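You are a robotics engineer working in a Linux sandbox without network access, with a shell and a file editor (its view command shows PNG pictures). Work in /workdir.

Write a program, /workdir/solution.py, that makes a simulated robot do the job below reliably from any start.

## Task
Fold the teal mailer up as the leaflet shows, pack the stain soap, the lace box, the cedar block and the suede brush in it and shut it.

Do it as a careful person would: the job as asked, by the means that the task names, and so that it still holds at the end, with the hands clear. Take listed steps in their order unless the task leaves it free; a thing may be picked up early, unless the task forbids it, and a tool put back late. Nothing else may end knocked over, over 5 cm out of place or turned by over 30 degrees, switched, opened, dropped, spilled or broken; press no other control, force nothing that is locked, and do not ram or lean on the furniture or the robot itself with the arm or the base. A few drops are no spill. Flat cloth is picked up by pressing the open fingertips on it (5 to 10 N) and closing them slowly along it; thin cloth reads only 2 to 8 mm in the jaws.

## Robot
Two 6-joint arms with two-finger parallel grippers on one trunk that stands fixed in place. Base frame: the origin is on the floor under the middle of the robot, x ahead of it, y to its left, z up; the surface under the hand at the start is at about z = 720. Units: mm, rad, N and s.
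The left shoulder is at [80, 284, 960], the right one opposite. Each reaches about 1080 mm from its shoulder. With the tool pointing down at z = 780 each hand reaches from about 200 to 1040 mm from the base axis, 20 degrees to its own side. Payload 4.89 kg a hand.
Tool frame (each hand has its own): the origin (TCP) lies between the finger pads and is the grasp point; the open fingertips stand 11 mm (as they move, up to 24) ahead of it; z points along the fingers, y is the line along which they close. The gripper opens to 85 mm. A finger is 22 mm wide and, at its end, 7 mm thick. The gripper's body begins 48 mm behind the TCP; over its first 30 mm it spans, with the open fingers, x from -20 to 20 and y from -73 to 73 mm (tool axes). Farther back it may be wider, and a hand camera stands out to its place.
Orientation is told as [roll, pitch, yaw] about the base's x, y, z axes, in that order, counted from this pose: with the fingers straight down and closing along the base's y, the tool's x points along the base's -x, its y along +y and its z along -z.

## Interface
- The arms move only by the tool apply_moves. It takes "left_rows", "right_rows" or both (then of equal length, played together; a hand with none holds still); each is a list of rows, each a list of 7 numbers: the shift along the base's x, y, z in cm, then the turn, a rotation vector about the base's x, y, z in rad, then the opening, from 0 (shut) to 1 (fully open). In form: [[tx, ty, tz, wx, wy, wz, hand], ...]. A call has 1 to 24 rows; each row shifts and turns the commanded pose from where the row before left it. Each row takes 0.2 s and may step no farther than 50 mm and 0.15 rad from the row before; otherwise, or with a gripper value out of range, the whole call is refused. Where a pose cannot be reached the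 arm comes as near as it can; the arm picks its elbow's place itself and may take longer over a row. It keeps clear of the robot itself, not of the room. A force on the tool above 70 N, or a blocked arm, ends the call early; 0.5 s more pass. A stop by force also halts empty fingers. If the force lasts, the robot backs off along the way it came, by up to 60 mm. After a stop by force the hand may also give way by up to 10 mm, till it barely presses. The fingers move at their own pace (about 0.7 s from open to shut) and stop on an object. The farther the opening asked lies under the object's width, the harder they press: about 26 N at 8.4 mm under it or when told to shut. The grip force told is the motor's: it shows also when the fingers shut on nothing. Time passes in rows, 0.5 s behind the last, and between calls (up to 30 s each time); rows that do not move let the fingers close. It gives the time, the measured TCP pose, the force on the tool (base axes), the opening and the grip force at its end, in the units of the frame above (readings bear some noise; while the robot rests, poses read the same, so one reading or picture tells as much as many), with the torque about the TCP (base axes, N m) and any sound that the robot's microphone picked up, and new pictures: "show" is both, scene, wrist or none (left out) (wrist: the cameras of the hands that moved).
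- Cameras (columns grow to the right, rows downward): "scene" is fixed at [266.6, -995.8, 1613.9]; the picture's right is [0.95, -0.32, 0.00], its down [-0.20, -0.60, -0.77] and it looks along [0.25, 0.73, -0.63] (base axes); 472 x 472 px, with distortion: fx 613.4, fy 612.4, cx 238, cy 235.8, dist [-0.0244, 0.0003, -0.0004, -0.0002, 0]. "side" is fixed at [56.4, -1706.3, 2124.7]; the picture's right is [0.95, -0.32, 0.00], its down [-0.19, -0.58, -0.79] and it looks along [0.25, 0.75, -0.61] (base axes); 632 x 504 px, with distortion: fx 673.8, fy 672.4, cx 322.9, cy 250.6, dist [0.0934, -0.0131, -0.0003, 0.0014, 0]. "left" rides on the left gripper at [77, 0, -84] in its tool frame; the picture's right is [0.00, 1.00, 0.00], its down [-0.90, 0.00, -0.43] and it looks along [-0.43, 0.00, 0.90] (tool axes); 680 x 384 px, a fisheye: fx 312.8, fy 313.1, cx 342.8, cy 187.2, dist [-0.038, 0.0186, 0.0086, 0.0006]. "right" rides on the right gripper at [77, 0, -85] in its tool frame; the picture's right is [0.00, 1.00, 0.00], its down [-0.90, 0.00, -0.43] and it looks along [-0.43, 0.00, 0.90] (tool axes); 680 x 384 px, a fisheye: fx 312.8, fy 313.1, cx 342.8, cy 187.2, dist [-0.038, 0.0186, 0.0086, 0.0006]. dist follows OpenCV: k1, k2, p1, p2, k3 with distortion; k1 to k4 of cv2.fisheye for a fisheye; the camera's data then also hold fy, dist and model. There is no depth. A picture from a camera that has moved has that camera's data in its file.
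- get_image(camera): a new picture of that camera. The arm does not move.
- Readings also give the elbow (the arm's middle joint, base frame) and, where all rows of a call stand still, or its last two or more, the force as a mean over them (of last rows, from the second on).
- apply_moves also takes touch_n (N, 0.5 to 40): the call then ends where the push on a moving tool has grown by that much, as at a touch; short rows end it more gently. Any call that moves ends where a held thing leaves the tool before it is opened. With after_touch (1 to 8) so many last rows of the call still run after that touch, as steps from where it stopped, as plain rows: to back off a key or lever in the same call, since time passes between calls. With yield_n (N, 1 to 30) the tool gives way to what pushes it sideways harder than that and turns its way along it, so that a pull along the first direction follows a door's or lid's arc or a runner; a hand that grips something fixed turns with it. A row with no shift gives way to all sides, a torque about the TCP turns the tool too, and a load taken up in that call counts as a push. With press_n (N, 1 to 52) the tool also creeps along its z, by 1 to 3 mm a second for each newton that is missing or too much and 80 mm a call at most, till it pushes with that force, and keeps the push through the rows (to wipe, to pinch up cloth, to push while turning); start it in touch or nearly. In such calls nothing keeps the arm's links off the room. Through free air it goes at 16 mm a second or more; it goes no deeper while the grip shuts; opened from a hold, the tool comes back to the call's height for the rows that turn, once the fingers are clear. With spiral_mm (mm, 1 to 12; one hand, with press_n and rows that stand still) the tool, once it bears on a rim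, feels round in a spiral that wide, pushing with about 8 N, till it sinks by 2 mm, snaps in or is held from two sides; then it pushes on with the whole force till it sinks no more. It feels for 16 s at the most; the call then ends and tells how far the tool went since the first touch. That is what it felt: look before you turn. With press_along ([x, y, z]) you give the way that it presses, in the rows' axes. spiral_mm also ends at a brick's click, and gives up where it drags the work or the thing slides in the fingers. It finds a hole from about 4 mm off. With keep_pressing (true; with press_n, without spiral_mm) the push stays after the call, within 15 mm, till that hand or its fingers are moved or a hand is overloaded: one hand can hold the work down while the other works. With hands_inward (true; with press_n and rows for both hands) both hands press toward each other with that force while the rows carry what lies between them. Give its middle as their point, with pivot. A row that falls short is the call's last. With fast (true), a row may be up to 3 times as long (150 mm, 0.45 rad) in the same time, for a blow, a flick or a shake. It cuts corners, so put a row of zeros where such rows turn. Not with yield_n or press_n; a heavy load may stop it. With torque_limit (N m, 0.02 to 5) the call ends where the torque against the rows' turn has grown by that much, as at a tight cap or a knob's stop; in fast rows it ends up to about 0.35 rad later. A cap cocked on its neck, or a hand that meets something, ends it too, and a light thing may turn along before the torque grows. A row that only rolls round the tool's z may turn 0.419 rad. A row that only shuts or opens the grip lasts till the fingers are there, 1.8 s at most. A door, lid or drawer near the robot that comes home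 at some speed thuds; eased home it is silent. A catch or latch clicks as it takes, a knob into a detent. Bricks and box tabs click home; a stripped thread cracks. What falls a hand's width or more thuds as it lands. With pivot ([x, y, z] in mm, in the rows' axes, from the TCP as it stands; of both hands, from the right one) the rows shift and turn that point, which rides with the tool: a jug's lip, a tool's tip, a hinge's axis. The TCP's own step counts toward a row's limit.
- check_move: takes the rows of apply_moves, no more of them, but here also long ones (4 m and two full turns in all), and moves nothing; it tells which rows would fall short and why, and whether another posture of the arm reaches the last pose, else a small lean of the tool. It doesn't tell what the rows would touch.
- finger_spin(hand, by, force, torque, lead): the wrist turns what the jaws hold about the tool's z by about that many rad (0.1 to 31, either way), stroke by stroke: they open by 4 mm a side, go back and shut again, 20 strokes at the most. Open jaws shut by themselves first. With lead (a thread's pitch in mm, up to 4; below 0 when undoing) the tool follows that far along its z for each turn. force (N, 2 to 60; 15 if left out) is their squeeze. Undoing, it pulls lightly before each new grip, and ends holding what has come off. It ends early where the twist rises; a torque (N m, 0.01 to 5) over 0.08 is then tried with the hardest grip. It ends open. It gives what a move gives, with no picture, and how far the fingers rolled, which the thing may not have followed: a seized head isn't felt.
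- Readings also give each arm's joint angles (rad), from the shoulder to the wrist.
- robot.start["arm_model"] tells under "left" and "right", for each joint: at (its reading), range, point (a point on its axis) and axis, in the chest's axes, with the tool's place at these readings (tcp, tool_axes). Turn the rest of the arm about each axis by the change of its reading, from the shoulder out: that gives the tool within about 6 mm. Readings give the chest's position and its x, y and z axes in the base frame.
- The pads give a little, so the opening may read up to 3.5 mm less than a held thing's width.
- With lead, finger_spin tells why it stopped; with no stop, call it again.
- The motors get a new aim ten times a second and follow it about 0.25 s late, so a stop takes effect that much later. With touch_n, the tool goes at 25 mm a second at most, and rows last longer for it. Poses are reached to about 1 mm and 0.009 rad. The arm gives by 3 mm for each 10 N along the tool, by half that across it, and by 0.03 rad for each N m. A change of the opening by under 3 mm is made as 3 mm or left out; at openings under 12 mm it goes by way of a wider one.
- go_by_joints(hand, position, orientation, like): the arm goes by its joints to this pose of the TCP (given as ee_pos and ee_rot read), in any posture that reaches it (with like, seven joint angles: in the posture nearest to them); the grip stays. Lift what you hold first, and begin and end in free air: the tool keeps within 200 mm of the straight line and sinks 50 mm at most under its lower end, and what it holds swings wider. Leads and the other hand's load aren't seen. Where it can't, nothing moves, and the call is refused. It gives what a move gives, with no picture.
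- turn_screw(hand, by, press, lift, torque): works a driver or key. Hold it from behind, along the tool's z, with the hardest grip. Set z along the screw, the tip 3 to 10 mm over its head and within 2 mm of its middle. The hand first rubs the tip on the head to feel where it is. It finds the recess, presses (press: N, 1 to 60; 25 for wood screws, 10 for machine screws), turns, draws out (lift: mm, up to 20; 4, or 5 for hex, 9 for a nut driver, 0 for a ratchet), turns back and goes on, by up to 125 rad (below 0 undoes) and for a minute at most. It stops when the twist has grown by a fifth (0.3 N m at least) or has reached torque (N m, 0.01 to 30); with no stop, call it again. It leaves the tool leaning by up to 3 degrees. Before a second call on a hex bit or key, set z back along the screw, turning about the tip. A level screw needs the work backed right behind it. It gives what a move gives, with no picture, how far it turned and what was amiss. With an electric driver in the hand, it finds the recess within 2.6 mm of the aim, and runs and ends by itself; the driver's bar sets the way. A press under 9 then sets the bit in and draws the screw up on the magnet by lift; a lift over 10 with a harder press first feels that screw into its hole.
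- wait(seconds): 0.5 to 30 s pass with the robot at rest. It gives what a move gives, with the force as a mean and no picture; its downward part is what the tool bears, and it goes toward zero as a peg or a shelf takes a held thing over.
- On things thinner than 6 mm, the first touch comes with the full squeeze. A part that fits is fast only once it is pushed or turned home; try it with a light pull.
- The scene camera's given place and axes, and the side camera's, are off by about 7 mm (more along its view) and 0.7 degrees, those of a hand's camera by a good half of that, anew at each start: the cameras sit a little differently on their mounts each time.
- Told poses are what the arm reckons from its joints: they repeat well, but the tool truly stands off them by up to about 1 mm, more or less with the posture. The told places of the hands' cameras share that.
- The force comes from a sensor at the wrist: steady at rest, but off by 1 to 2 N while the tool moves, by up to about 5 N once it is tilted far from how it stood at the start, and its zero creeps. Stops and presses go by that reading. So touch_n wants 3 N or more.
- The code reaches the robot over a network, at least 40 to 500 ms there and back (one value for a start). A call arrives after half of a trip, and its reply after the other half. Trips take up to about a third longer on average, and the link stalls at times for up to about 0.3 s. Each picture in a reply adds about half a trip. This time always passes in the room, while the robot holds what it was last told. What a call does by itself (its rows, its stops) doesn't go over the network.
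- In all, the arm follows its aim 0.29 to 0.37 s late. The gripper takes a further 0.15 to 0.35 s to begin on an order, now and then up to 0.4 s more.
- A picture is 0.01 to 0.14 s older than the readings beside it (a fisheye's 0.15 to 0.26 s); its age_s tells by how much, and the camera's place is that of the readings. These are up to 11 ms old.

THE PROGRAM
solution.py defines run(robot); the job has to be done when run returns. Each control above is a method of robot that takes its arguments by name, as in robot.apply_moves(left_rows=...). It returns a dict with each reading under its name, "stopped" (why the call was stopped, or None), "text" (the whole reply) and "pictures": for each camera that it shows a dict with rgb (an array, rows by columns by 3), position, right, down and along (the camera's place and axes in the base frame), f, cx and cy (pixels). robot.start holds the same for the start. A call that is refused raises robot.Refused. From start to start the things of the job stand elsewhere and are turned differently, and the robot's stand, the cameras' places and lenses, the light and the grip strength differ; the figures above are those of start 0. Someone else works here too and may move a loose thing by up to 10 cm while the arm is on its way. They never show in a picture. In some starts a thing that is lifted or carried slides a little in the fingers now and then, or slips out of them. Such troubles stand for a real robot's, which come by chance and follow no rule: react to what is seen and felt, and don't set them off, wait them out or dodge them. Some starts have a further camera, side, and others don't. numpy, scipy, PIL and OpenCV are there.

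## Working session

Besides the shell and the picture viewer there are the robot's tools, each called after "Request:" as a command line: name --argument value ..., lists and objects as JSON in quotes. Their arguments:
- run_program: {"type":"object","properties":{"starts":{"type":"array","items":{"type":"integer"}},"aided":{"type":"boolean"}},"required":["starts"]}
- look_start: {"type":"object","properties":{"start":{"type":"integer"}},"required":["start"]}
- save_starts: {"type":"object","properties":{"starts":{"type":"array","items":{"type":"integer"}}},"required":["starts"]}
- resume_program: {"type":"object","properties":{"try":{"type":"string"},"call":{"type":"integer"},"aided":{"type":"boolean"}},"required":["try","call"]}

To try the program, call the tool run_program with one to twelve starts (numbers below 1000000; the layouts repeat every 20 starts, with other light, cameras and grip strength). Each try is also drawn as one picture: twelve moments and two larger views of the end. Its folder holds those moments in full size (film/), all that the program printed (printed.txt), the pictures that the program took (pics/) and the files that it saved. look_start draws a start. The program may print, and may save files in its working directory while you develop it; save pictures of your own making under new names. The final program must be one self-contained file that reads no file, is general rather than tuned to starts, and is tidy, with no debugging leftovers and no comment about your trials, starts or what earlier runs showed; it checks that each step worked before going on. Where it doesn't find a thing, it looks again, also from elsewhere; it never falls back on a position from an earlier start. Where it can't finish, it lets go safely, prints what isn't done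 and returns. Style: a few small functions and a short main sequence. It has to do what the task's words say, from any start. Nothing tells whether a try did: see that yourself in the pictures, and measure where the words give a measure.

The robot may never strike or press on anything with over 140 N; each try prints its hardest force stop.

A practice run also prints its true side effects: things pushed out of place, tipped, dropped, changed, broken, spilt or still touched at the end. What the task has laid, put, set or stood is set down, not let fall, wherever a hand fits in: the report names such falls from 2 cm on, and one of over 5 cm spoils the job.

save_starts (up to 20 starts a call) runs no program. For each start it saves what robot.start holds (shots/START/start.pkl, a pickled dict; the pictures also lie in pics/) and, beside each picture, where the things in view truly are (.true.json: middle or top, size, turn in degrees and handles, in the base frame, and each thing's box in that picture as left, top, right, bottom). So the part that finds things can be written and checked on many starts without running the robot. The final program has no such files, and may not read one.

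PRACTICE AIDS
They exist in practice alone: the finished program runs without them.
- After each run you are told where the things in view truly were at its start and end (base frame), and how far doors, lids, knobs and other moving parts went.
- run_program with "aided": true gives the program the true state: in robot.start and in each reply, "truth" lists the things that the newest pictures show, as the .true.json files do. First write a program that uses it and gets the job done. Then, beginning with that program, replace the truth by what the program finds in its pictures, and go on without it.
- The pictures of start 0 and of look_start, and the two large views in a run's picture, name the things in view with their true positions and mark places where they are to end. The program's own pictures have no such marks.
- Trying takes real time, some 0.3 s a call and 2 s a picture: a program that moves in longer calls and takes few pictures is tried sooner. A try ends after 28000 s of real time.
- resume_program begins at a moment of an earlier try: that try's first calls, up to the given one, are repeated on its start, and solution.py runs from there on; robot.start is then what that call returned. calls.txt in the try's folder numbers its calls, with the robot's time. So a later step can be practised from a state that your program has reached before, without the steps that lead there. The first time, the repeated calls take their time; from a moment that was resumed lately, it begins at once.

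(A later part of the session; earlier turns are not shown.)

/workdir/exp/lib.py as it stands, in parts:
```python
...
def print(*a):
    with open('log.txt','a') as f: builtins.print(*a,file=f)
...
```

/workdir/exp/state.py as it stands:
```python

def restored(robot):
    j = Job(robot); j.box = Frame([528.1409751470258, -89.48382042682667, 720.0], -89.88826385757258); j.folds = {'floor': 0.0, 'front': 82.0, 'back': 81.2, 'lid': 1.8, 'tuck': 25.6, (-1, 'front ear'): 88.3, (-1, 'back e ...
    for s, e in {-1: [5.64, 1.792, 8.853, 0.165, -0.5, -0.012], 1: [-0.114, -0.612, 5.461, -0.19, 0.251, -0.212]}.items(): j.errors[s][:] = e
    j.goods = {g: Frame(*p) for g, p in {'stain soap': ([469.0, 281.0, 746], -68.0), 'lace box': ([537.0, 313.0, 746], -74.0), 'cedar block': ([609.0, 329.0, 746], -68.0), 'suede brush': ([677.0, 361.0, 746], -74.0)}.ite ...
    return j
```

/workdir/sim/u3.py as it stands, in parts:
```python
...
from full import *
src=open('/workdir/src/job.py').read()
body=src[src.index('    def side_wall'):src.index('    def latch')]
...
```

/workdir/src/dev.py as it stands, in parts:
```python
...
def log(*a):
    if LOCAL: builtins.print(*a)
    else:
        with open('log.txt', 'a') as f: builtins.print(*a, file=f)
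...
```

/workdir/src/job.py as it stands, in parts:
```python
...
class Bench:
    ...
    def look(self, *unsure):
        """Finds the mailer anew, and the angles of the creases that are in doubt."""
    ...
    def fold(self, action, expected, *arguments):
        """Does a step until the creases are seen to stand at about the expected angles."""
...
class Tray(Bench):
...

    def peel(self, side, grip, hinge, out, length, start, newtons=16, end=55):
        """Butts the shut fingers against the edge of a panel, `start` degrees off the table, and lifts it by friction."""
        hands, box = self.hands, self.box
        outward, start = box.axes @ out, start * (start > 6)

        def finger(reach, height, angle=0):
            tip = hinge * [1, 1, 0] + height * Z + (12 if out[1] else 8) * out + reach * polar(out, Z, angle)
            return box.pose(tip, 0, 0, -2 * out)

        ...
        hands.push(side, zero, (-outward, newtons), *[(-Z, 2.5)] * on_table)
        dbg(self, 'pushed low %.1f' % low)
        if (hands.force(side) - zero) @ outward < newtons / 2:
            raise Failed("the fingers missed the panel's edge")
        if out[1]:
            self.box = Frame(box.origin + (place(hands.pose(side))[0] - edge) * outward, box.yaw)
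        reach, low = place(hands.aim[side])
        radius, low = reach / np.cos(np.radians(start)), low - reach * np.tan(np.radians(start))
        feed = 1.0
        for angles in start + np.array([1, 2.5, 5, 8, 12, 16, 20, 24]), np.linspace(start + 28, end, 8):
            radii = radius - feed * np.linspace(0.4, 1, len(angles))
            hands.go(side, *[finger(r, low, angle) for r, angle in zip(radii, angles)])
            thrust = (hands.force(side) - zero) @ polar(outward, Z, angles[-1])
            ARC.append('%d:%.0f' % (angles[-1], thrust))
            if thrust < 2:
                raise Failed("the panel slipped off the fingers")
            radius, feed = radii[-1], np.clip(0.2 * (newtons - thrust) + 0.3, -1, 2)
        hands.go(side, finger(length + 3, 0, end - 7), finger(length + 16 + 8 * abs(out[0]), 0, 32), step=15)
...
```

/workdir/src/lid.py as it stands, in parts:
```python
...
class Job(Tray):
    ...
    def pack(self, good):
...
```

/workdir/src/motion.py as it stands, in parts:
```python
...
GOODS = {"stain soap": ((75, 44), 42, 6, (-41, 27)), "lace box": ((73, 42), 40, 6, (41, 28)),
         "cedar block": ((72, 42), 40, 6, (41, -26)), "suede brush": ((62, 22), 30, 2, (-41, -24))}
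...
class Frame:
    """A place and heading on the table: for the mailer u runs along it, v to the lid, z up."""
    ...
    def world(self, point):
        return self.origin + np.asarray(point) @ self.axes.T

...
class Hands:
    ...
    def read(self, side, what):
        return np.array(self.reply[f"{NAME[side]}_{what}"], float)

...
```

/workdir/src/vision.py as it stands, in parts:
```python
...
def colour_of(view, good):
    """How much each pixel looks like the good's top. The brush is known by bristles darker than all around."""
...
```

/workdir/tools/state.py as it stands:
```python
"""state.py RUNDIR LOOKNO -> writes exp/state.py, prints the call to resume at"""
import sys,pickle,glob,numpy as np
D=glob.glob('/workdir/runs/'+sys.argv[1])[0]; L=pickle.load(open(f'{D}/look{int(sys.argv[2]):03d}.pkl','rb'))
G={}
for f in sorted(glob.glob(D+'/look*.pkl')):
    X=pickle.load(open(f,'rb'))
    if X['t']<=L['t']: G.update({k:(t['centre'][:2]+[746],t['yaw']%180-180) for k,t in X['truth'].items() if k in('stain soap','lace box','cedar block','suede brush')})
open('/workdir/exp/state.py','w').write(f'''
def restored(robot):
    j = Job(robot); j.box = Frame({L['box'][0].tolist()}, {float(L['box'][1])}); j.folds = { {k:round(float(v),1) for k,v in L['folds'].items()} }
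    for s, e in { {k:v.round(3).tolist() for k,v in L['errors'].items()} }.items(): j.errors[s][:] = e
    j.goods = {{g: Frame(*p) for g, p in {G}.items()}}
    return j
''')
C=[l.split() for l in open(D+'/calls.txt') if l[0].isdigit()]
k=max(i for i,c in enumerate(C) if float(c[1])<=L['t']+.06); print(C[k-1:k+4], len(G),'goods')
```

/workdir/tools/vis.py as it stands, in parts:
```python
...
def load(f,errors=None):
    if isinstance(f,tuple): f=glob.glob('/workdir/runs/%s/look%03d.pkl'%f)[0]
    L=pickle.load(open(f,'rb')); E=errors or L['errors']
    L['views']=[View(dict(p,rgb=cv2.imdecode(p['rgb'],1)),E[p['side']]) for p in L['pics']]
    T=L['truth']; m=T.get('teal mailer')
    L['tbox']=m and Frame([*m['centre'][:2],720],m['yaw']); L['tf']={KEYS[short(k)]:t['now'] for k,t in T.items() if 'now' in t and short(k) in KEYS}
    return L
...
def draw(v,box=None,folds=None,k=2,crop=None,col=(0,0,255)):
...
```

```bash
cd /workdir && python3 - <<'EOF'
def sub(path, pairs):
    s=open(path).read()
    for a,b in pairs:
        assert s.count(a)==1,(path,a[:60],s.count(a))
        s=s.replace(a,b)
    open(path,'w').write(s)
sub('src/job.py',[
('newtons=16, end=55','newtons=14, end=55'),
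('for angles in start + np.array([1, 2.5, 5, 8, 12, 16, 20, 24]), np.linspace(start + 28, end, 8):','for angles in np.array_split(np.linspace(start + 1, end, 36), 3):'),
('feed = 1.0\n','feed = 0.6\n'),
])
EOF
python3 tools/state.py 039_start0 10; cat exp/state.py | cut -c1-700; cat > exp/r1.py <<'EOF'
ONLY=('LIW','LOW','LWT','RIW','ROW','RWT')
DBG={'raised':('right','left'),'roll':('right',)}
def run(robot):
    j = restored(robot); j.loose = {'lid', 'tuck'}
    j.folds.update({(1,'outer'):90,(1,'top'):92,(1,'inner'):88})
    j.look((1,'outer'),(1,'inner'))
    j.fold(j.side_wall, {(1, "outer"): 90, (1, "inner"): 88}, 1)
EOF
./mk r1
```

```text
[['209', '380.9', 's', 'apply_moves'], ['210', '382.1', 's', 'wait'], ['211', '382.2', 's', 'get_image'], ['212', '382.4', 's', 'get_image'], ['213', '386.6', 's', 'apply_moves']] 4 goods

def restored(robot):
    j = Job(robot); j.box = Frame([521.2762037434154, -203.41995771200038, 720.0], -91.92353082369064); j.folds = {'floor': 0.0, 'front': 90.0, 'back': 90.0, 'lid': -3.0, 'tuck': 25.9, (-1, 'front ear'): 89.0, (-1, 'back ear'): 89.0, (-1, 'wing'): 0.0, (-1, 'outer'): 90.0, (-1, 'top'): 92.0, (-1, 'inner'): 88.0, (1, 'front ear'): 89.0, (1, 'back ear'): 89.0, (1, 'wing'): 0.0, (1, 'outer'): 98.3, (1, 'top'): 0.0, (1, 'inner'): 19.0}
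    for s, e in {-1: [-1.177, 0.485, -1.647, 0.085, -0.039, 0.057], 1: [-0.22, 3.492, 7.093, 0.058, -0.401, 0.205]}.items(): j.errors[s][:] = e
    j.goods = {g: Frame(*p) for g, p in {'stain soap': ([448.0, 165.0, 746], -85.0), 'lace box': ([522.0, 176.0, 746], -91.0), 'cedar block': ([596.0, 170.0, 746], -85.0), 'suede brush': ([670.0, 180.0, 746], -91.0)}.items()}
    return j
```

Request:
resume_program --try "039_start0" --call 209 --aided true

```text
start 0: the program ran to its end; ended at 433 s after 36 calls; force stops 1, the hardest at 70 N; side effects: none; picture: runs/042_start0/film.png
truly, at the start (base frame, mm): teal mailer middle [518.0, -115.0, 721.0], turned -133.0 degrees; stain soap middle [448.0, 165.0, 738.0], turned -85.0 degrees; teal mailer inside top [521.0, -118.0, 723.0], turned -133.0 degrees; lace box middle [522.0, 176.0, 737.0], turned -91.0 degrees; cedar block middle [596.0, 170.0, 737.0], turned -85.0 degrees; suede brush middle [670.0, 180.0, 737.0], turned -91.0 degrees; goods board middle [559.0, 173.0, 724.0], turned -88.0 degrees; teal mailer back wall middle [585.0, -176.0, 721.0], turned to -0.0 degrees (shut 90.0, open 0.0); teal mailer lid middle [650.0, -236.0, 721.0], turned to 0.0 degrees (shut 90.0, open 0.0); teal mailer left lid wing middle [725.0, -157.0, 721.0], turned to 0.0 degrees (shut 90.0, open 0.0); teal mailer left back ear middle [667.0, -85.0, 721.0], turned to 0.0 degrees (shut 90.0, open 0.0); teal mailer tuck flap middle [713.0, -294.0, 721.0], turned to -0.0 degrees (shut 90.0, open 0.0); teal mailer right lid wing middle [578.0, -317.0, 721.0], turned to 0.0 degrees (shut 90.0, open 0.0); teal mailer left outer wall middle [605.0, -21.0, 721.0], turned to 0.0 degrees (shut 90.0, open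 0.0); teal mailer right back ear middle [501.0, -265.0, 721.0], turned to 0.0 degrees (shut 90.0, open 0.0); leaflet middle [917.0, -106.0, 853.0], turned -78.0 degrees
truly, at the end (base frame, mm): teal mailer middle [520.0, -202.0, 721.0], turned -92.0 degrees; stain soap middle [448.0, 165.0, 738.0], turned -85.0 degrees; teal mailer inside top [524.0, -202.0, 723.0], turned -92.0 degrees; lace box middle [522.0, 176.0, 737.0], turned -91.0 degrees; cedar block middle [596.0, 170.0, 737.0], turned -85.0 degrees; suede brush middle [670.0, 180.0, 737.0], turned -91.0 degrees; teal mailer right lid wing middle [580.0, -312.0, 841.0], turned to 1.1 degrees (shut 90.0, open 0.0); teal mailer left lid wing middle [587.0, -95.0, 841.0], turned to 0.9 degrees (shut 90.0, open 0.0); teal mailer tuck flap middle [575.0, -203.0, 923.0], turned to 24.5 degrees (shut 90.0, open 0.0); teal mailer left wall top middle [523.0, -106.0, 780.0], turned to 83.5 degrees (shut 90.0, open 0.0); teal mailer right wall top middle [517.0, -297.0, 780.0], turned to 80.0 degrees (shut 90.0, open 0.0); teal mailer left front ear middle [489.0, -105.0, 750.0], turned to 89.5 degrees (shut 90.0, open 0.0); teal mailer right front ear middle [482.0, -295.0, 750.0], turned to 89.5 degrees (shut 90.0, open 0.0); teal mailer left outer wall middle [523.0, -103.0, 751.0], turned to 89.5 degrees (shut 90.0, open 0.0); teal mailer right outer wall middle [517.0, -300.0, 751.0], turned to 89.6 degrees (shut 90.0, open 0.0); teal mailer left inner wall middle [523.0, -110.0, 752.0], turned to 95.8 degrees (shut 90.0, open 0.0)
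truly, parts that move: teal mailer back wall turns from 90 (shut) to 0 (open) degrees: -0 at the start, -0 to 138.9 on the way, 89.3 at the end; teal mailer lid turns from 90 (shut) to 0 (open) degrees: 0 at the start, -0.9 to 11.2 on the way, -0.8 at the end; teal mailer left lid wing turns from 90 (shut) to 0 (open) degrees: 0 at the start, 0 to 1 on the way, 0.9 at the end; teal mailer left back ear turns from 90 (shut) to 0 (open) degrees: 0 at the start, -6.7 to 157.7 on the way, 89.5 at the end; teal mailer tuck flap turns from 90 (shut) to 0 (open) degrees: -0 at the start, -0 to 54.2 on the way, 24.5 at the end; teal mailer right lid wing turns from 90 (shut) to 0 (open) degrees: 0 at the start, 0 to 1.1 on the way, 1.1 at the end; teal mailer left outer wall turns from 90 (shut) to 0 (open) degrees: 0 at the start, 0 to 90.4 on the way, 89.5 at the end; teal mailer right back ear turns from 90 (shut) to 0 (open) degrees: 0 at the start, -6.7 to 154.4 on the way, 89.5 at the end
```

```bash
cd /workdir && W=220 ./lg
```

```text
== 042_start0
look#0 t=383 n=130 at [520 -203] -92 err [-1.4 -0.4] -0.1 moved [0 -1] LWT=92/84 LIW=88/96 ROW=50/? RWT=92/8 RIW=87/77
 raised t=398 |l [-30 -1 7] F[-4 -4 35] g22 |r [75 23 64] F[3 1 0] g58 |box [-1.4 -0.4] -0.1 LIW=96 LOW=90 LWT=84 RIW=79 ROW=87 RWT=8
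 roll t=402 |l [-30 -1 7] F[-3 -3 36] g22 |r [90 25 33] F[-11 1 0] g21 |box [-0.4 -0.3] -0.1 LIW=96 LOW=90 LWT=84 RIW=137 ROW=91 RWT=22
 palm t=412 |l [-29 1 7] F[1 3 36] g22 |r [94 31 20] F[-4 -1 26] g15 
 NOTE t=419 heard: click, click
 seat t=419 |l [-29 0 7] F[1 3 35] g22 |r [97 31 17] F[5 -1 46] g10 CLICK
look#1 t=433 n=145 at [520 -203] -92 err [-0.7 0.2] -0.1 moved [-1 -1] LWT=92/84 LIW=88/96 ROW=91/90 RWT=92/80 RIW=88/?
```

```bash
cd /workdir && python3 tools/state.py 039_start18 33; cat > exp/r2.py <<'EOF'
DBG={}
def run(robot):
    j = restored(robot); j.loose = {'lid', 'tuck'}
    GOODS['cedar block'] = (*GOODS['cedar block'][:3], (41, -26))
    j.goods['cedar block'] = Frame(j.box.world([-27, -36, 20]), j.box.yaw)
    j.pack('cedar block'); j.pack('suede brush'); j.look()
    j.fold(j.shut_lid, {"lid": 90}); log('flush', j.flush)
EOF
./mk r2
```

```text
[['376', '603.4', 's', 'wait'], ['377', '603.4', 's', 'get_image'], ['378', '604.4', 's', 'apply_moves'], ['379', '606.1', 's', 'apply_moves'], ['380', '608.4', 's', 'apply_moves']] 4 goods
```

Request:
resume_program --try "039_start18" --call 377 --aided true

```text
start 18: the program ran to its end; ended at 705 s after 68 calls; force stops 0; side effects: none; picture: runs/043_start18/film.png
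truly, at the start (base frame, mm): teal mailer middle [341.0, -113.0, 721.0], turned -116.0 degrees; stain soap middle [384.0, 308.0, 738.0], turned -60.0 degrees; teal mailer inside top [345.0, -115.0, 723.0], turned -116.0 degrees; lace box middle [446.0, 349.0, 737.0], turned -66.0 degrees; cedar block middle [516.0, 376.0, 737.0], turned -60.0 degrees; suede brush middle [578.0, 416.0, 737.0], turned -66.0 degrees; teal mailer left lid wing middle [552.0, -96.0, 721.0], turned to 0.0 degrees (shut 90.0, open 0.0); goods board middle [481.0, 362.0, 724.0], turned -63.0 degrees; leaflet middle [789.0, -66.0, 853.0], turned -90.0 degrees; teal mailer left back ear middle [476.0, -43.0, 721.0], turned to 0.0 degrees (shut 90.0, open 0.0); teal mailer left inner wall middle [427.0, 59.0, 721.0], turned to 0.0 degrees (shut 90.0, open 0.0); teal mailer left wall top middle [412.0, 30.0, 721.0], turned to 0.0 degrees (shut 90.0, open 0.0); teal mailer left outer wall middle [398.0, 1.0, 721.0], turned to 0.0 degrees (shut 90.0, open 0.0); teal mailer lid middle [502.0, -193.0, 721.0], turned to 0.0 degrees (shut 90.0, open 0.0); teal mailer back wall middle [423.0, -153.0, 721.0], turned to -0.0 degrees (shut 90.0, open 0.0); teal mailer tuck flap middle [579.0, -230.0, 721.0], turned to -0.0 degrees (shut 90.0, open 0.0)
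truly, at the end (base frame, mm): teal mailer middle [478.0, -80.0, 721.0], turned -92.0 degrees; teal mailer inside top [482.0, -80.0, 723.0], turned -92.0 degrees; lace box middle [507.0, -39.0, 731.0], turned -91.0 degrees; cedar block middle [449.0, -123.0, 731.0], turned 87.0 degrees; suede brush middle [450.0, -45.0, 731.0], turned -90.0 degrees; teal mailer right wall top middle [475.0, -176.0, 780.0], turned to 80.1 degrees (shut 90.0, open 0.0); teal mailer left wall top middle [480.0, 15.0, 780.0], turned to 80.7 degrees (shut 90.0, open 0.0); teal mailer right front ear middle [440.0, -174.0, 750.0], turned to 89.5 degrees (shut 90.0, open 0.0); teal mailer left front ear middle [446.0, 16.0, 750.0], turned to 89.5 degrees (shut 90.0, open 0.0); teal mailer right lid wing middle [475.0, -165.0, 756.0], turned to 96.8 degrees (shut 90.0, open 0.0); teal mailer right outer wall middle [475.0, -179.0, 751.0], turned to 89.6 degrees (shut 90.0, open 0.0); teal mailer left lid wing middle [480.0, 5.0, 756.0], turned to 93.3 degrees (shut 90.0, open 0.0); teal mailer right inner wall middle [475.0, -172.0, 752.0], turned to 99.0 degrees (shut 90.0, open 0.0); teal mailer left outer wall middle [480.0, 18.0, 751.0], turned to 89.6 degrees (shut 90.0, open 0.0); teal mailer left inner wall middle [480.0, 11.0, 752.0], turned to 98.5 degrees (shut 90.0, open 0.0); teal mailer right back ear middle [508.0, -176.0, 749.0], turned to 89.6 degrees (shut 90.0, open 0.0)
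truly, parts that move: teal mailer left lid wing turns from 90 (shut) to 0 (open) degrees: 0 at the start, 0 to 165.3 on the way, 93.3 at the end; teal mailer left back ear turns from 90 (shut) to 0 (open) degrees: 0 at the start, -5.3 to 154.5 on the way, 89.5 at the end; teal mailer left inner wall turns from 90 (shut) to 0 (open) degrees: 0 at the start, 0 to 128.9 on the way, 98.5 at the end; teal mailer left wall top turns from 90 (shut) to 0 (open) degrees: 0 at the start, -0.4 to 80.9 on the way, 80.7 at the end; teal mailer left outer wall turns from 90 (shut) to 0 (open) degrees: 0 at the start, -0.1 to 90.4 on the way, 89.6 at the end; teal mailer lid turns from 90 (shut) to 0 (open) degrees: 0 at the start, -34.6 to 91.1 on the way, 91 at the end; teal mailer back wall turns from 90 (shut) to 0 (open) degrees: -0 at the start, -0 to 138 on the way, 91.2 at the end; teal mailer tuck flap turns from 90 (shut) to 0 (open) degrees: -0 at the start, -0 to 112.4 on the way, 88.6 at the end
```

```bash
cd /workdir && W=180 ./lg
```

```text
== 043_start18
 on top t=617 |l [-27 -36 21] F[0 -1 1] g0 |r [103 -26 58] F[0 -3 36] g38 
 shoved t=621 |l [42 -26 21] F[-2 -1 6] g0 |r [103 -26 57] F[0 -3 36] g38 
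 cedar#0 h=0 sc 88 at [41 -25] -2 err [-1.3 1.1] 0 z731
 suede#1 h=150 sc 83 at [-499 94] 25 err [-0.4 0.9] 0 z737
 suede#2 h=70 sc 74 at [-500 93] 25 err [-1.7 1.4] 0 z737
 suede#3 h=45 sc 62 at [-501 93] 22 err [-1.2 2.7] -3 z737
 surface 728.4 t=644 |l [-502 93 9] F[1 -1 1] g53 |r [331 -87 261] F[0 0 0] g85 
 lifted t=648 |l [-502 93 35] F[0 -1 0] g30 |r [332 -87 261] F[0 0 0] g85 
 slid -3.5 t=652 |l [-175 -41 42] F[0 0 0] g30 |r [332 -87 261] F[0 0 0] g85 
 follow n=198 [-3.6 3 ] t=653 |l [-175 -41 42] F[0 0 0] g30 |r [332 -87 261] F[0 0 -1] g85 
 down 1 t=662 |l [-37 -25 8] F[1 -1 1] g30 |r [331 -87 261] F[0 0 1] g85 
 suede#4 h=0 sc 40 at [-39 -29] 7 err [-4.4 3.1] 7 z731
look#5 t=671 n=138 at [477 -79] -92 err [1.2 0.3] -0.2 moved [-2 3] LWT=92/81 LIW=88/98 RWT=92/80
 lid 48 t=686 |l [-15 -33 131] F[1 0 2] g72 |r [103 -28 59] F[-2 -4 35] g38 
 home t=699 |l [-15 -57 55] F[-2 4 16] g53 |r [103 -28 59] F[-1 -4 34] g38 
look#6 t=705 n=130 at [476 -79] -92 err [0.6 1.5] -0.3 moved [1 0] LID=110/? LWT=92/81 LIW=88/98 RWT=92/80 RIW=88/99
flush True
```

```bash
cd /workdir && cat > tools/v3.py <<'EOF'
exec(open('/workdir/tools/vis.py').read())
L=load(('043_start18',4)); v=L['views'][0]; im=draw(v,None,None,1); m=np.uint8(255*np.dstack([colour_of(v,'suede brush')]*3))
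a=cv2.resize(np.hstack([im[:330,230:500],m[:330,230:500]]),None,fx=1.6,fy=1.6)
f=cv2.imread(sorted(glob.glob('runs/043_start18/film/*'))[-1]); print(f.shape)
cv2.imwrite('out/a.png',np.hstack([a,cv2.resize(f,(int(f.shape[1]*a.shape[0]/f.shape[0]),a.shape[0]))]))
EOF
python3 tools/v3.py
```

```text
(400, 640, 3)
```

View /workdir/out/a.png

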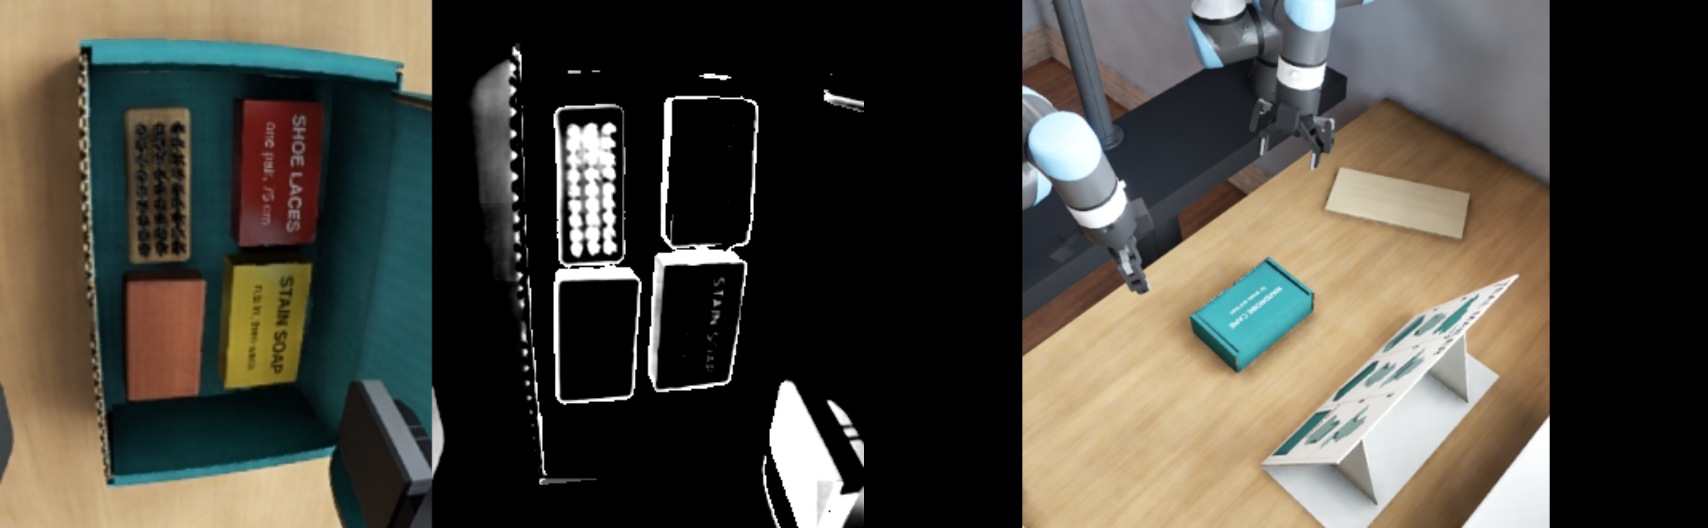

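```bash
cd /workdir && wc -l src/*.py && cat mk && cat src/motion.py
```

```text
    76 src/dev.py
    49 src/dev_v2.py
   360 src/job.py
   246 src/job_v1.py
   246 src/job_v2.py
   340 src/job_v3.py
   347 src/job_v4.py
   279 src/lid.py
   124 src/lid_v1.py
   124 src/lid_v2.py
   221 src/lid_v3.py
   242 src/lid_v4.py
   151 src/motion.py
   120 src/motion_v1.py
   127 src/motion_v2.py
   145 src/motion_v3.py
   145 src/motion_v4.py
   222 src/vision.py
   183 src/vision_v2.py
   198 src/vision_v3.py
   215 src/vision_v4.py
  4160 total
#!/bin/bash
cd /workdir; cat src/motion.py src/vision.py src/job.py src/lid.py src/dev.py ${1:+exp/state.py exp/$1.py} > solution.py; python3 -m py_compile solution.py
import re
from contextlib import suppress

import cv2
import numpy as np
from scipy.optimize import least_squares
from scipy.spatial.transform import Rotation

LEFT, RIGHT = -1, 1
NAME = {LEFT: "left", RIGHT: "right"}
U, V, Z = np.eye(3)
DOWN = np.diag([-1.0, 1.0, -1.0])
OPEN = 85.0
TABLE, BOARD = 720.0, 729.0
WOOD = np.float32([0.68, 0.55, 0.40])
# name: size of its coloured patch, width, height of the fingertips over its base, place in the mailer
GOODS = {"stain soap": ((75, 44), 42, 6, (-41, 27)), "lace box": ((73, 42), 40, 6, (41, 28)),
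         "cedar block": ((72, 42), 40, 6, (41, -26)), "suede brush": ((62, 22), 30, 2, (-41, -24))}
WELL_SEEN = 80  # edge points a picture that agree with the model of the mailer
SEEN = {}


class Failed(Exception):
    """A step that cannot be finished."""


def turn(axis, degrees):
    return Rotation.from_rotvec(np.radians(degrees) * np.asarray(axis, float)).as_matrix()


def polar(first, second, degrees):
    """The unit vector that lies so many degrees from the first towards the second."""
    return first * np.cos(np.radians(degrees)) + second * np.sin(np.radians(degrees))


def finger_reach(gap):
    """How far the fingertips stand ahead of the TCP at this opening."""
    return np.sqrt(57.5 ** 2 - (gap / 2 - 5.5) ** 2) - 33


class Frame:
    """A place and heading on the table: for the mailer u runs along it, v to the lid, z up."""

    def __init__(self, origin, yaw):
        self.origin, self.yaw, self.axes = np.array(origin, float), yaw, turn(Z, yaw)

    def world(self, point):
        return self.origin + np.asarray(point) @ self.axes.T

    def local(self, point):
        return (np.asarray(point) - self.origin) @ self.axes

    def pose(self, tip, gap=0.0, yaw=0.0, lean=0 * U, pad=0 * U):
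        """A hand pose with the fingertips' middle, or the tip of the pad on side `pad`, at `tip`.

        At yaw 0 the fingers close along u. The hand's body leans towards `lean` (degrees)."""
        axes = turn(np.cross(Z, lean), 1) @ turn(Z, 90 + yaw) @ DOWN
        offset = axes @ [0, np.sign(axes[:, 1] @ pad) * gap / 2, finger_reach(gap)]
        return self.world(tip - offset), self.axes @ axes, gap


class Hands:
    """Moves both hands through lists of poses (TCP, axes, opening)."""

    def __init__(self, robot):
        self.robot, self.reply, self.clicks = robot, robot.start, 0
        self.aim = {side: self.pose(side) for side in NAME}
        self.last_stop = dict(self.aim)

    def read(self, side, what):
        return np.array(self.reply[f"{NAME[side]}_{what}"], float)

    def pose(self, side):
        axes = Rotation.from_euler("xyz", self.read(side, "ee_rot")).as_matrix() @ DOWN
        return self.read(side, "ee_pos"), axes, float(np.clip(self.read(side, "finger_gap"), 0, OPEN))

    def force(self, side):
        return self.read(side, "contact_force")

    def rows(self, ways, step):
        """Cuts the ways into rows, and tells which leg each row belongs to."""
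        rows, legs = {side: [] for side in ways}, []
        for leg in range(max(map(len, ways.values()), default=0)):
            steps = {}
            for side, way in ways.items():
                (p0, r0, g0), (p1, r1, g1) = self.aim[side], way[min(leg, len(way) - 1)]
                steps[side] = p1 - p0, Rotation.from_matrix(r1 @ r0.T).as_rotvec(), g0, g1
                self.aim[side] = p1, r1, g1
            count = 1 + int(max(max(np.linalg.norm(d) / step, np.linalg.norm(w) / 0.145)
                                for d, w, _, _ in steps.values()))
            legs += [leg] * count
            for side, (d, w, g0, g1) in steps.items():
                rows[side] += [[*(d / count / 10).tolist(), *(w / count).tolist(), float(g / OPEN)]
                               for g in np.linspace(g0, g1, count + 1)[1:]]
        return rows, legs

    def move(self, ways, step=45.0, patience=8, **options):
        """Plays the hands' ways together. True if a touch ended them.

        It goes on after stops that only tell of a thing let go or of a jolt on the other hand."""
        (rows, legs), done = self.rows(ways, step), 0
        while done < len(legs):
            self.reply = self.robot.apply_moves(**{NAME[side] + "_rows": rows[side][done:done + 24] for side in ways}, **options)
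            self.clicks += self.reply["text"].count("click")
            note(self.reply)
            why = self.reply["stopped"]
            short = re.search(r"row (\d+):.*short by ([\d.]+) mm", self.reply["text"])
            if not why and (not short or float(short.group(2)) < 3):
                done += int(short.group(1)) if short else 24
                continue
            self.recover(ways, why)
            if why and "as was asked" in why:
                return True
            harmless = ["left the tool"] + [f"({NAME[side]} hand)" for side in NAME if side not in ways]
            if not (why and patience and any(words in why for words in harmless)):
                raise Failed(why or "a place is out of reach")
            leg = legs[done + int(re.search(r"row (\d+)", why).group(1)) - 1]
            return self.move({side: way[min(leg, len(way) - 1):] for side, way in ways.items()}, step, patience - 1, **options)
        return False

    def settle(self, *sides):
        """Takes the measured poses as the hands' aims."""
        self.aim.update({side: (*self.pose(side)[:2], self.aim[side][2]) for side in sides})

    def recover(self, moving, stopped):
        """A stop makes both hands aim where they are: the one that held still takes up its push again."""
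        wanted = dict(self.aim)
        self.settle(*(NAME if stopped else moving))
        self.last_stop = dict(self.aim)
        for side in NAME:
            if side not in moving and np.linalg.norm(wanted[side][0] - self.aim[side][0]) > 2.5:
                self.go(side, wanted[side], step=4)

    def go(self, side, *poses, **options):
        return self.move({side: poses}, **options)

    def shifted(self, side, shift, gap=None):
        position, axes, opening = self.aim[side]
        return position + shift, axes, opening if gap is None else gap

    def push(self, side, zero, *loads):
        """Moves a hand on until it pushes with each load (way, newtons). False if it meets nothing."""
        for _ in range(10):
            missing = [newtons + (self.force(side) - zero) @ way for way, newtons in loads]
            if all(abs(lack) < 1.2 + 0.04 * newtons for lack, (_, newtons) in zip(missing, loads)):
                return True
            self.go(side, self.shifted(side, sum(way * np.clip(0.3 * lack, -3, 3) for lack, (way, _) in zip(missing, loads))))
        return False

    def wait(self, seconds):
        self.reply = self.robot.wait(seconds=seconds)
```

```bash
cd /workdir && cat src/vision.py
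```

```text
def blank():
    """The flat mailer's panels: name -> (parent, point on its crease, way out from the crease, outline)."""
    def strip(u0, u1, v0, v1):
        return [(u0, v0), (u1, v0), (u1, v1), (u0, v1)]

    panels = {"floor": (None, 0 * U, V, strip(-98.2, 98.2, -61.5, 61.5)),
              "front": ("floor", -61.5 * V, -V, strip(-95, 95, -119, -61.5)),
              "back": ("floor", 61.5 * V, V, strip(-95, 95, 61.5, 119.7)),
              "lid": ("back", 119.7 * V, V, strip(-87, 87, 119.7, 239.3)),
              "tuck": ("lid", 239.3 * V, V, [(-82, 239.3), (82, 239.3), (82, 272), (77, 284), (65, 290),
                                             (-65, 290), (-77, 284), (-82, 272)])}
    ear = np.array([(95, 65.1), (148, 65.1), (151, 67), (151, 102), (127, 115), (95, 118)])
    wing = [(87, 122), (97, 125), (107, 132), (116, 142), (124, 153), (130, 164), (134, 172), (134, 214), (87, 231)]
    for side in NAME:
        for name, parent, outline in (
                ("front ear", "front", ear * [1, -1]), ("back ear", "back", ear), ("wing", "lid", wing),
                ("outer", "floor", strip(98.3, 156.7, -61.5, 61.5)), ("top", (side, "outer"), strip(156.7, 163.4, -58, 58)),
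                ("inner", (side, "top"), [(163.4, -58), (218, -55), (218, 55), (163.4, 58)])):
            panels[side, name] = parent, side * outline[0][0] * U, side * U, np.multiply(outline, [side, 1])
    for name, (*crease, corners) in panels.items():
        corners = np.c_[corners, np.zeros(len(corners))]
        panels[name] = *crease, np.vstack([np.linspace(a, b, 1 + int(np.linalg.norm(b - a) / 6), endpoint=False)
                                           for a, b in zip(corners, np.roll(corners, -1, 0))])
    return panels


PANELS = blank()


def outlines(box, folds):
    """Each panel's outline and normal in the room, with the creases folded by these angles."""
    places = {None: (box.axes, box.world(1.5 * Z))}
    for name, (parent, point, out, outline) in PANELS.items():
        axes, origin = places[parent]
        folded = axes @ turn(np.cross(out, Z), folds.get(name, 0))
        places[name] = folded, origin + (axes - folded) @ point
    return [(places[name][1] + panel[3] @ places[name][0].T, places[name][0][:, 2]) for name, panel in PANELS.items()]


def sample(image, pixels):
    flat = pixels.reshape(-1, pixels.shape[-2], 2).astype(np.float32)
    return cv2.remap(image, flat, None, cv2.INTER_LINEAR).reshape(pixels.shape[:-1])


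class View:
    """A picture from a hand's camera, whose mounting `error` is a shift (mm) and a turn (degrees)."""

    def __init__(self, picture, error):
        self.camera, self.error = picture, error
        rgb = cv2.GaussianBlur(picture["rgb"].astype(np.float32) / 255, (0, 0), 0.7)
        hue, saturation, value = cv2.split(cv2.cvtColor(rgb, cv2.COLOR_RGB2HSV))
        wood = (hue > 20) & (hue < 50) & (saturation > 0.2) & (value > 0.2)
        if wood.mean() > 0.05:
            rgb *= WOOD / np.median(rgb[wood], axis=0)
        self.hue, self.saturation, self.value = cv2.split(cv2.cvtColor(rgb, cv2.COLOR_RGB2HSV))
        self.tint = rgb @ np.float32([-1, 0.5, 0.5])
        self.teal = (self.hue > 160) & (self.hue < 198) & (self.saturation > 0.25) & (self.tint > 0.04)
        self.warm = (self.hue < 70) & (self.saturation > 0.12) & (self.value > 0.2)
        self.evidence = self.teal.astype(np.float32) - self.warm

    def project(self, points):
        camera = self.camera
        axes = np.array([camera["right"], camera["down"], camera["along"]])
        seen = ((points - camera["position"]) @ axes.T - self.error[:3]) @ turn(self.error[3:], 1)
        radius = np.hypot(seen[..., 0], seen[..., 1]) + 1e-9
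        angle = np.minimum(np.arctan2(radius, seen[..., 2]), 1.5)
        bent = angle * np.polyval([*camera["dist"][::-1], 1], angle ** 2)
        return seen[..., :2] * (bent / radius)[..., None] * [camera["f"], camera["fy"]] + [camera["cx"], camera["cy"]]

    def faces(self, panels):
        """Where the outlines of the panels' nearer faces lie in the picture."""
        return [self.project(outline + 1.5 * normal * np.sign((self.camera["position"] - outline[0]) @ normal))
                for outline, normal in panels]

    def silhouette(self, faces):
        mask = np.zeros(self.teal.shape, np.uint8)
        for face in faces:
            cv2.fillPoly(mask, [np.round(8 * face).astype(np.int32)], 1, shift=3)
        return mask

    def edges(self, panels, reach):
        """The silhouette's points that have a step from card to table within reach: indices, steps, normals."""
        faces = self.faces(panels)
        points, mask = np.vstack(faces), self.silhouette(faces)
        normals = np.vstack([np.roll(face, 1, 0) - np.roll(face, -1, 0) for face in faces])[:, ::-1] * [1, -1]
        normals /= np.linalg.norm(normals, axis=1, keepdims=True) + 1e-9
        normals *= sample(mask, points - 2 * normals)[:, None] - 1.0 * sample(mask, points + 2 * normals)[:, None]
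        steps = np.arange(-reach, reach + 0.1, 0.5)

        def probe(image, beyond):
            return sample(image, points[:, None] + (steps[:, None] + beyond) * normals[:, None])

        fall = np.maximum(probe(self.tint, -0.5) - probe(self.tint, 0.5), 0)
        for beyond in -3, 3, 7:
            fall *= probe(self.evidence, beyond) * np.sign(beyond) < -0.5
        nearest = steps[np.argmax(fall / (1 + (steps / reach) ** 2), axis=1)]
        fall *= abs(steps - nearest[:, None]) <= 2
        found = np.flatnonzero(fall.sum(1) > 0.05)
        offsets = fall[found] @ steps / fall[found].sum(1)
        return found, points[found] + offsets[:, None] * normals[found], normals[found]

    def plan(self, image, centre, half, pitch):
        """The image as seen from above on the level of `centre`: x runs along its rows."""
        span = np.arange(-half, half, pitch)
        return sample(np.float32(image), self.project(centre + span[:, None] * U + span[:, None, None] * V))


def search(views, box, folds, reach, swing):
    """The place, within reach (mm) and swing (degrees) of the given one, that covers the most card."""
    panels = outlines(Frame(0 * U, 0), folds)
    points = np.vstack([0.85 * outline + 0.15 * outline.mean(0) for outline, _ in panels])[::6]
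    while reach > 5:
        span, best = np.linspace(-reach, reach, 19), []
        origins = box.origin + (span[:, None, None] * U + span[:, None] * V).reshape(-1, 1, 3)
        for yaw in box.yaw + np.linspace(-swing, swing, 11 + 2 * int(swing / 12)):
            spots = origins + points @ turn(Z, yaw).T
            scores = sum(sample(view.evidence, view.project(spots)).sum(1) for view in views)
            best.append((scores.max(), yaw, *origins[scores.argmax(), 0]))
        _, yaw, *origin = max(best)
        box, reach, swing = Frame(origin, yaw), reach / 4, min(swing / 3, 15)
    return box


def agreement(views, box, folds):
    """How well the folded model covers the card, and only the card, in the pictures."""
    panels = outlines(box, folds)
    return sum((view.evidence * view.silhouette(view.faces(panels))).sum() for view in views)


def refine(views, box, folds, free, errors=()):
    """Fits the place, the free creases and any cameras' errors to the card's edges. Also counts those a picture that fit."""
    def model(x):
        for error, values in zip(errors, x[3 + len(free):].reshape(-1, 6)):
            error[:] = values
        return Frame(box.origin + [*x[:2], 0], box.yaw + x[2]), {**folds, **{k: folds[k] + a for k, a in zip(free, x[3:])}}

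    def misfit(x):
        panels = outlines(*model(x))
        return np.concatenate([((np.vstack(view.faces(panels))[found] - steps) * normals).sum(1)
                               for view, (found, steps, normals) in zip(views, matches)])

    def cost(x):
        off = misfit(x) * 5 / reach
        return np.r_[np.sign(off) * np.sqrt(np.log1p(off ** 2)), x / spread]

    spread = np.array([30, 30, 10] + [5] * len(free) + [1, 1, 1.5, 0.1, 0.1, 0.1] * len(errors))
    x = np.zeros(len(spread))
    for reach in (14, 7, 3):
        matches = [view.edges(outlines(*model(x)), reach) for view in views]
        x = least_squares(cost, x, x_scale=spread, max_nfev=8).x
    return *model(x), (abs(misfit(x)) < 1.2).sum() / len(views)


def locate(views, box, folds, loose=(), unsure=()):
    """The mailer's place and folds that fit the pictures best, starting from what is believed."""
    def likeliest(place, guess, crease):
        angles = guess[crease] + np.arange(-120, 121, 10)
        return max(angles[abs(angles - 35) < 68], key=lambda a: agreement(views, place, {**guess, crease: a}) - 4 * abs(a - guess[crease]))

    def fitted(place):
        guess = dict(folds)
        for crease in unsure:
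            guess[crease] = likeliest(place, guess, crease)
        return refine(views, place, guess, [crease for crease in PANELS if crease in (*loose, *unsure)])

    fits = [fitted(box), fitted(search(views, box, folds, 120, 30))]
    if max(fit[2] for fit in fits) < 1.5 * WELL_SEEN:
        fits += [fitted(search(views, Frame(box.origin, yaw), folds, 280, 45)) for yaw in (0, 90, 180, 270)]
    return max(fits, key=lambda fit: fit[2])


def colour_of(view, good):
    """How much each pixel looks like the good's top. The brush is known by bristles darker than all around."""
    hue, saturation = (view.hue + 60) % 360 - 60, view.saturation
    if good == "suede brush":
        value = np.where((abs(hue - 178) < 28) & (saturation > 0.45) | (abs(hue + 9) < 21) & (saturation > 0.55), 0.35, view.value)
        return np.clip(2 - value / (0.3 * cv2.morphologyEx(value, cv2.MORPH_CLOSE, np.ones((61, 61))) + 1e-3), 0, 1)
    return {"stain soap": (hue > 44) & (hue < 70) & (saturation > 0.3),
            "lace box": (hue < 10) & (saturation > 0.1) & (view.value > 0.2),
            "cedar block": (hue > 9) & (hue < 25) & (saturation > 0.25)}[good]


def find_good(views, good, centre, half):
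    """The frame, within `half` mm of the centre, of an oblong of the good's colour and size, or None."""
    pitch, found = 1 + half // 250, []
    length, width, rim = [2 * int(size / pitch / 2) + 1 for size in (*GOODS[good][0], 4)]
    for view in views:
        plan = view.plan(colour_of(view, good), centre, half + 40, pitch)
        span = pitch * np.arange(len(plan)) - half - 40
        away = np.hypot(span, span[:, None]) / half
        for yaw in range(-135, 45, 3):
            turned = cv2.warpAffine(plan, cv2.getRotationMatrix2D((len(plan) / 2,) * 2, yaw, 1), plan.shape)
            ends, flanks = cv2.blur(turned, (rim, width)), cv2.blur(turned, (length, rim))
            beside = [np.roll(strip, way * ((size + rim) // 2 + 1), axis) for way in (-1, 1)
                      for strip, size, axis in ((ends, length, 1), (flanks, width, 0))]
            score = (cv2.blur(turned, (length, width)) - np.max(beside, 0) - 0.15 * away ** 2) * (away < 1)
            row, column = np.unravel_index(score.argmax(), score.shape)
            found.append((score.max(), yaw, span[column], span[row]))
    score, yaw, u, v = max(found)
    SEEN[good] = 100 * score
    return Frame(Frame(centre, yaw).world([u, v, 0]), yaw) if score > 0.37 else None


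def slid_by(view, good, top):
    """How far a held good lies off the middle of the jaws, judged by the far end of its top."""
    along, across = np.arange(10, 65), np.arange(-9, 10)
    spots = top.world(along[:, None, None] * U + across[:, None] * V)
    covered = along[sample(np.float32(colour_of(view, good)), view.project(spots)).mean(1) > 0.3]
    return covered[-1] - GOODS[good][0][0] / 2 - 1.5 if len(covered) else 0


def leaflet_foot(views, box):
    """How far ahead the leaflet begins, judged by its teal drawings."""
    foot = np.inf
    for view in views:
        card = cv2.dilate(view.silhouette(view.faces(outlines(box, {}))), np.ones((15, 15)))
        plan = view.plan(view.teal & (card == 0), box.origin + 450 * U, 330, 4)
        columns = np.flatnonzero(cv2.erode(plan, np.ones((3, 3))).max(0) > 0.5)
        foot = min([foot, *(box.origin[0] + 95 + 4 * columns[:1])])
    return foot
```

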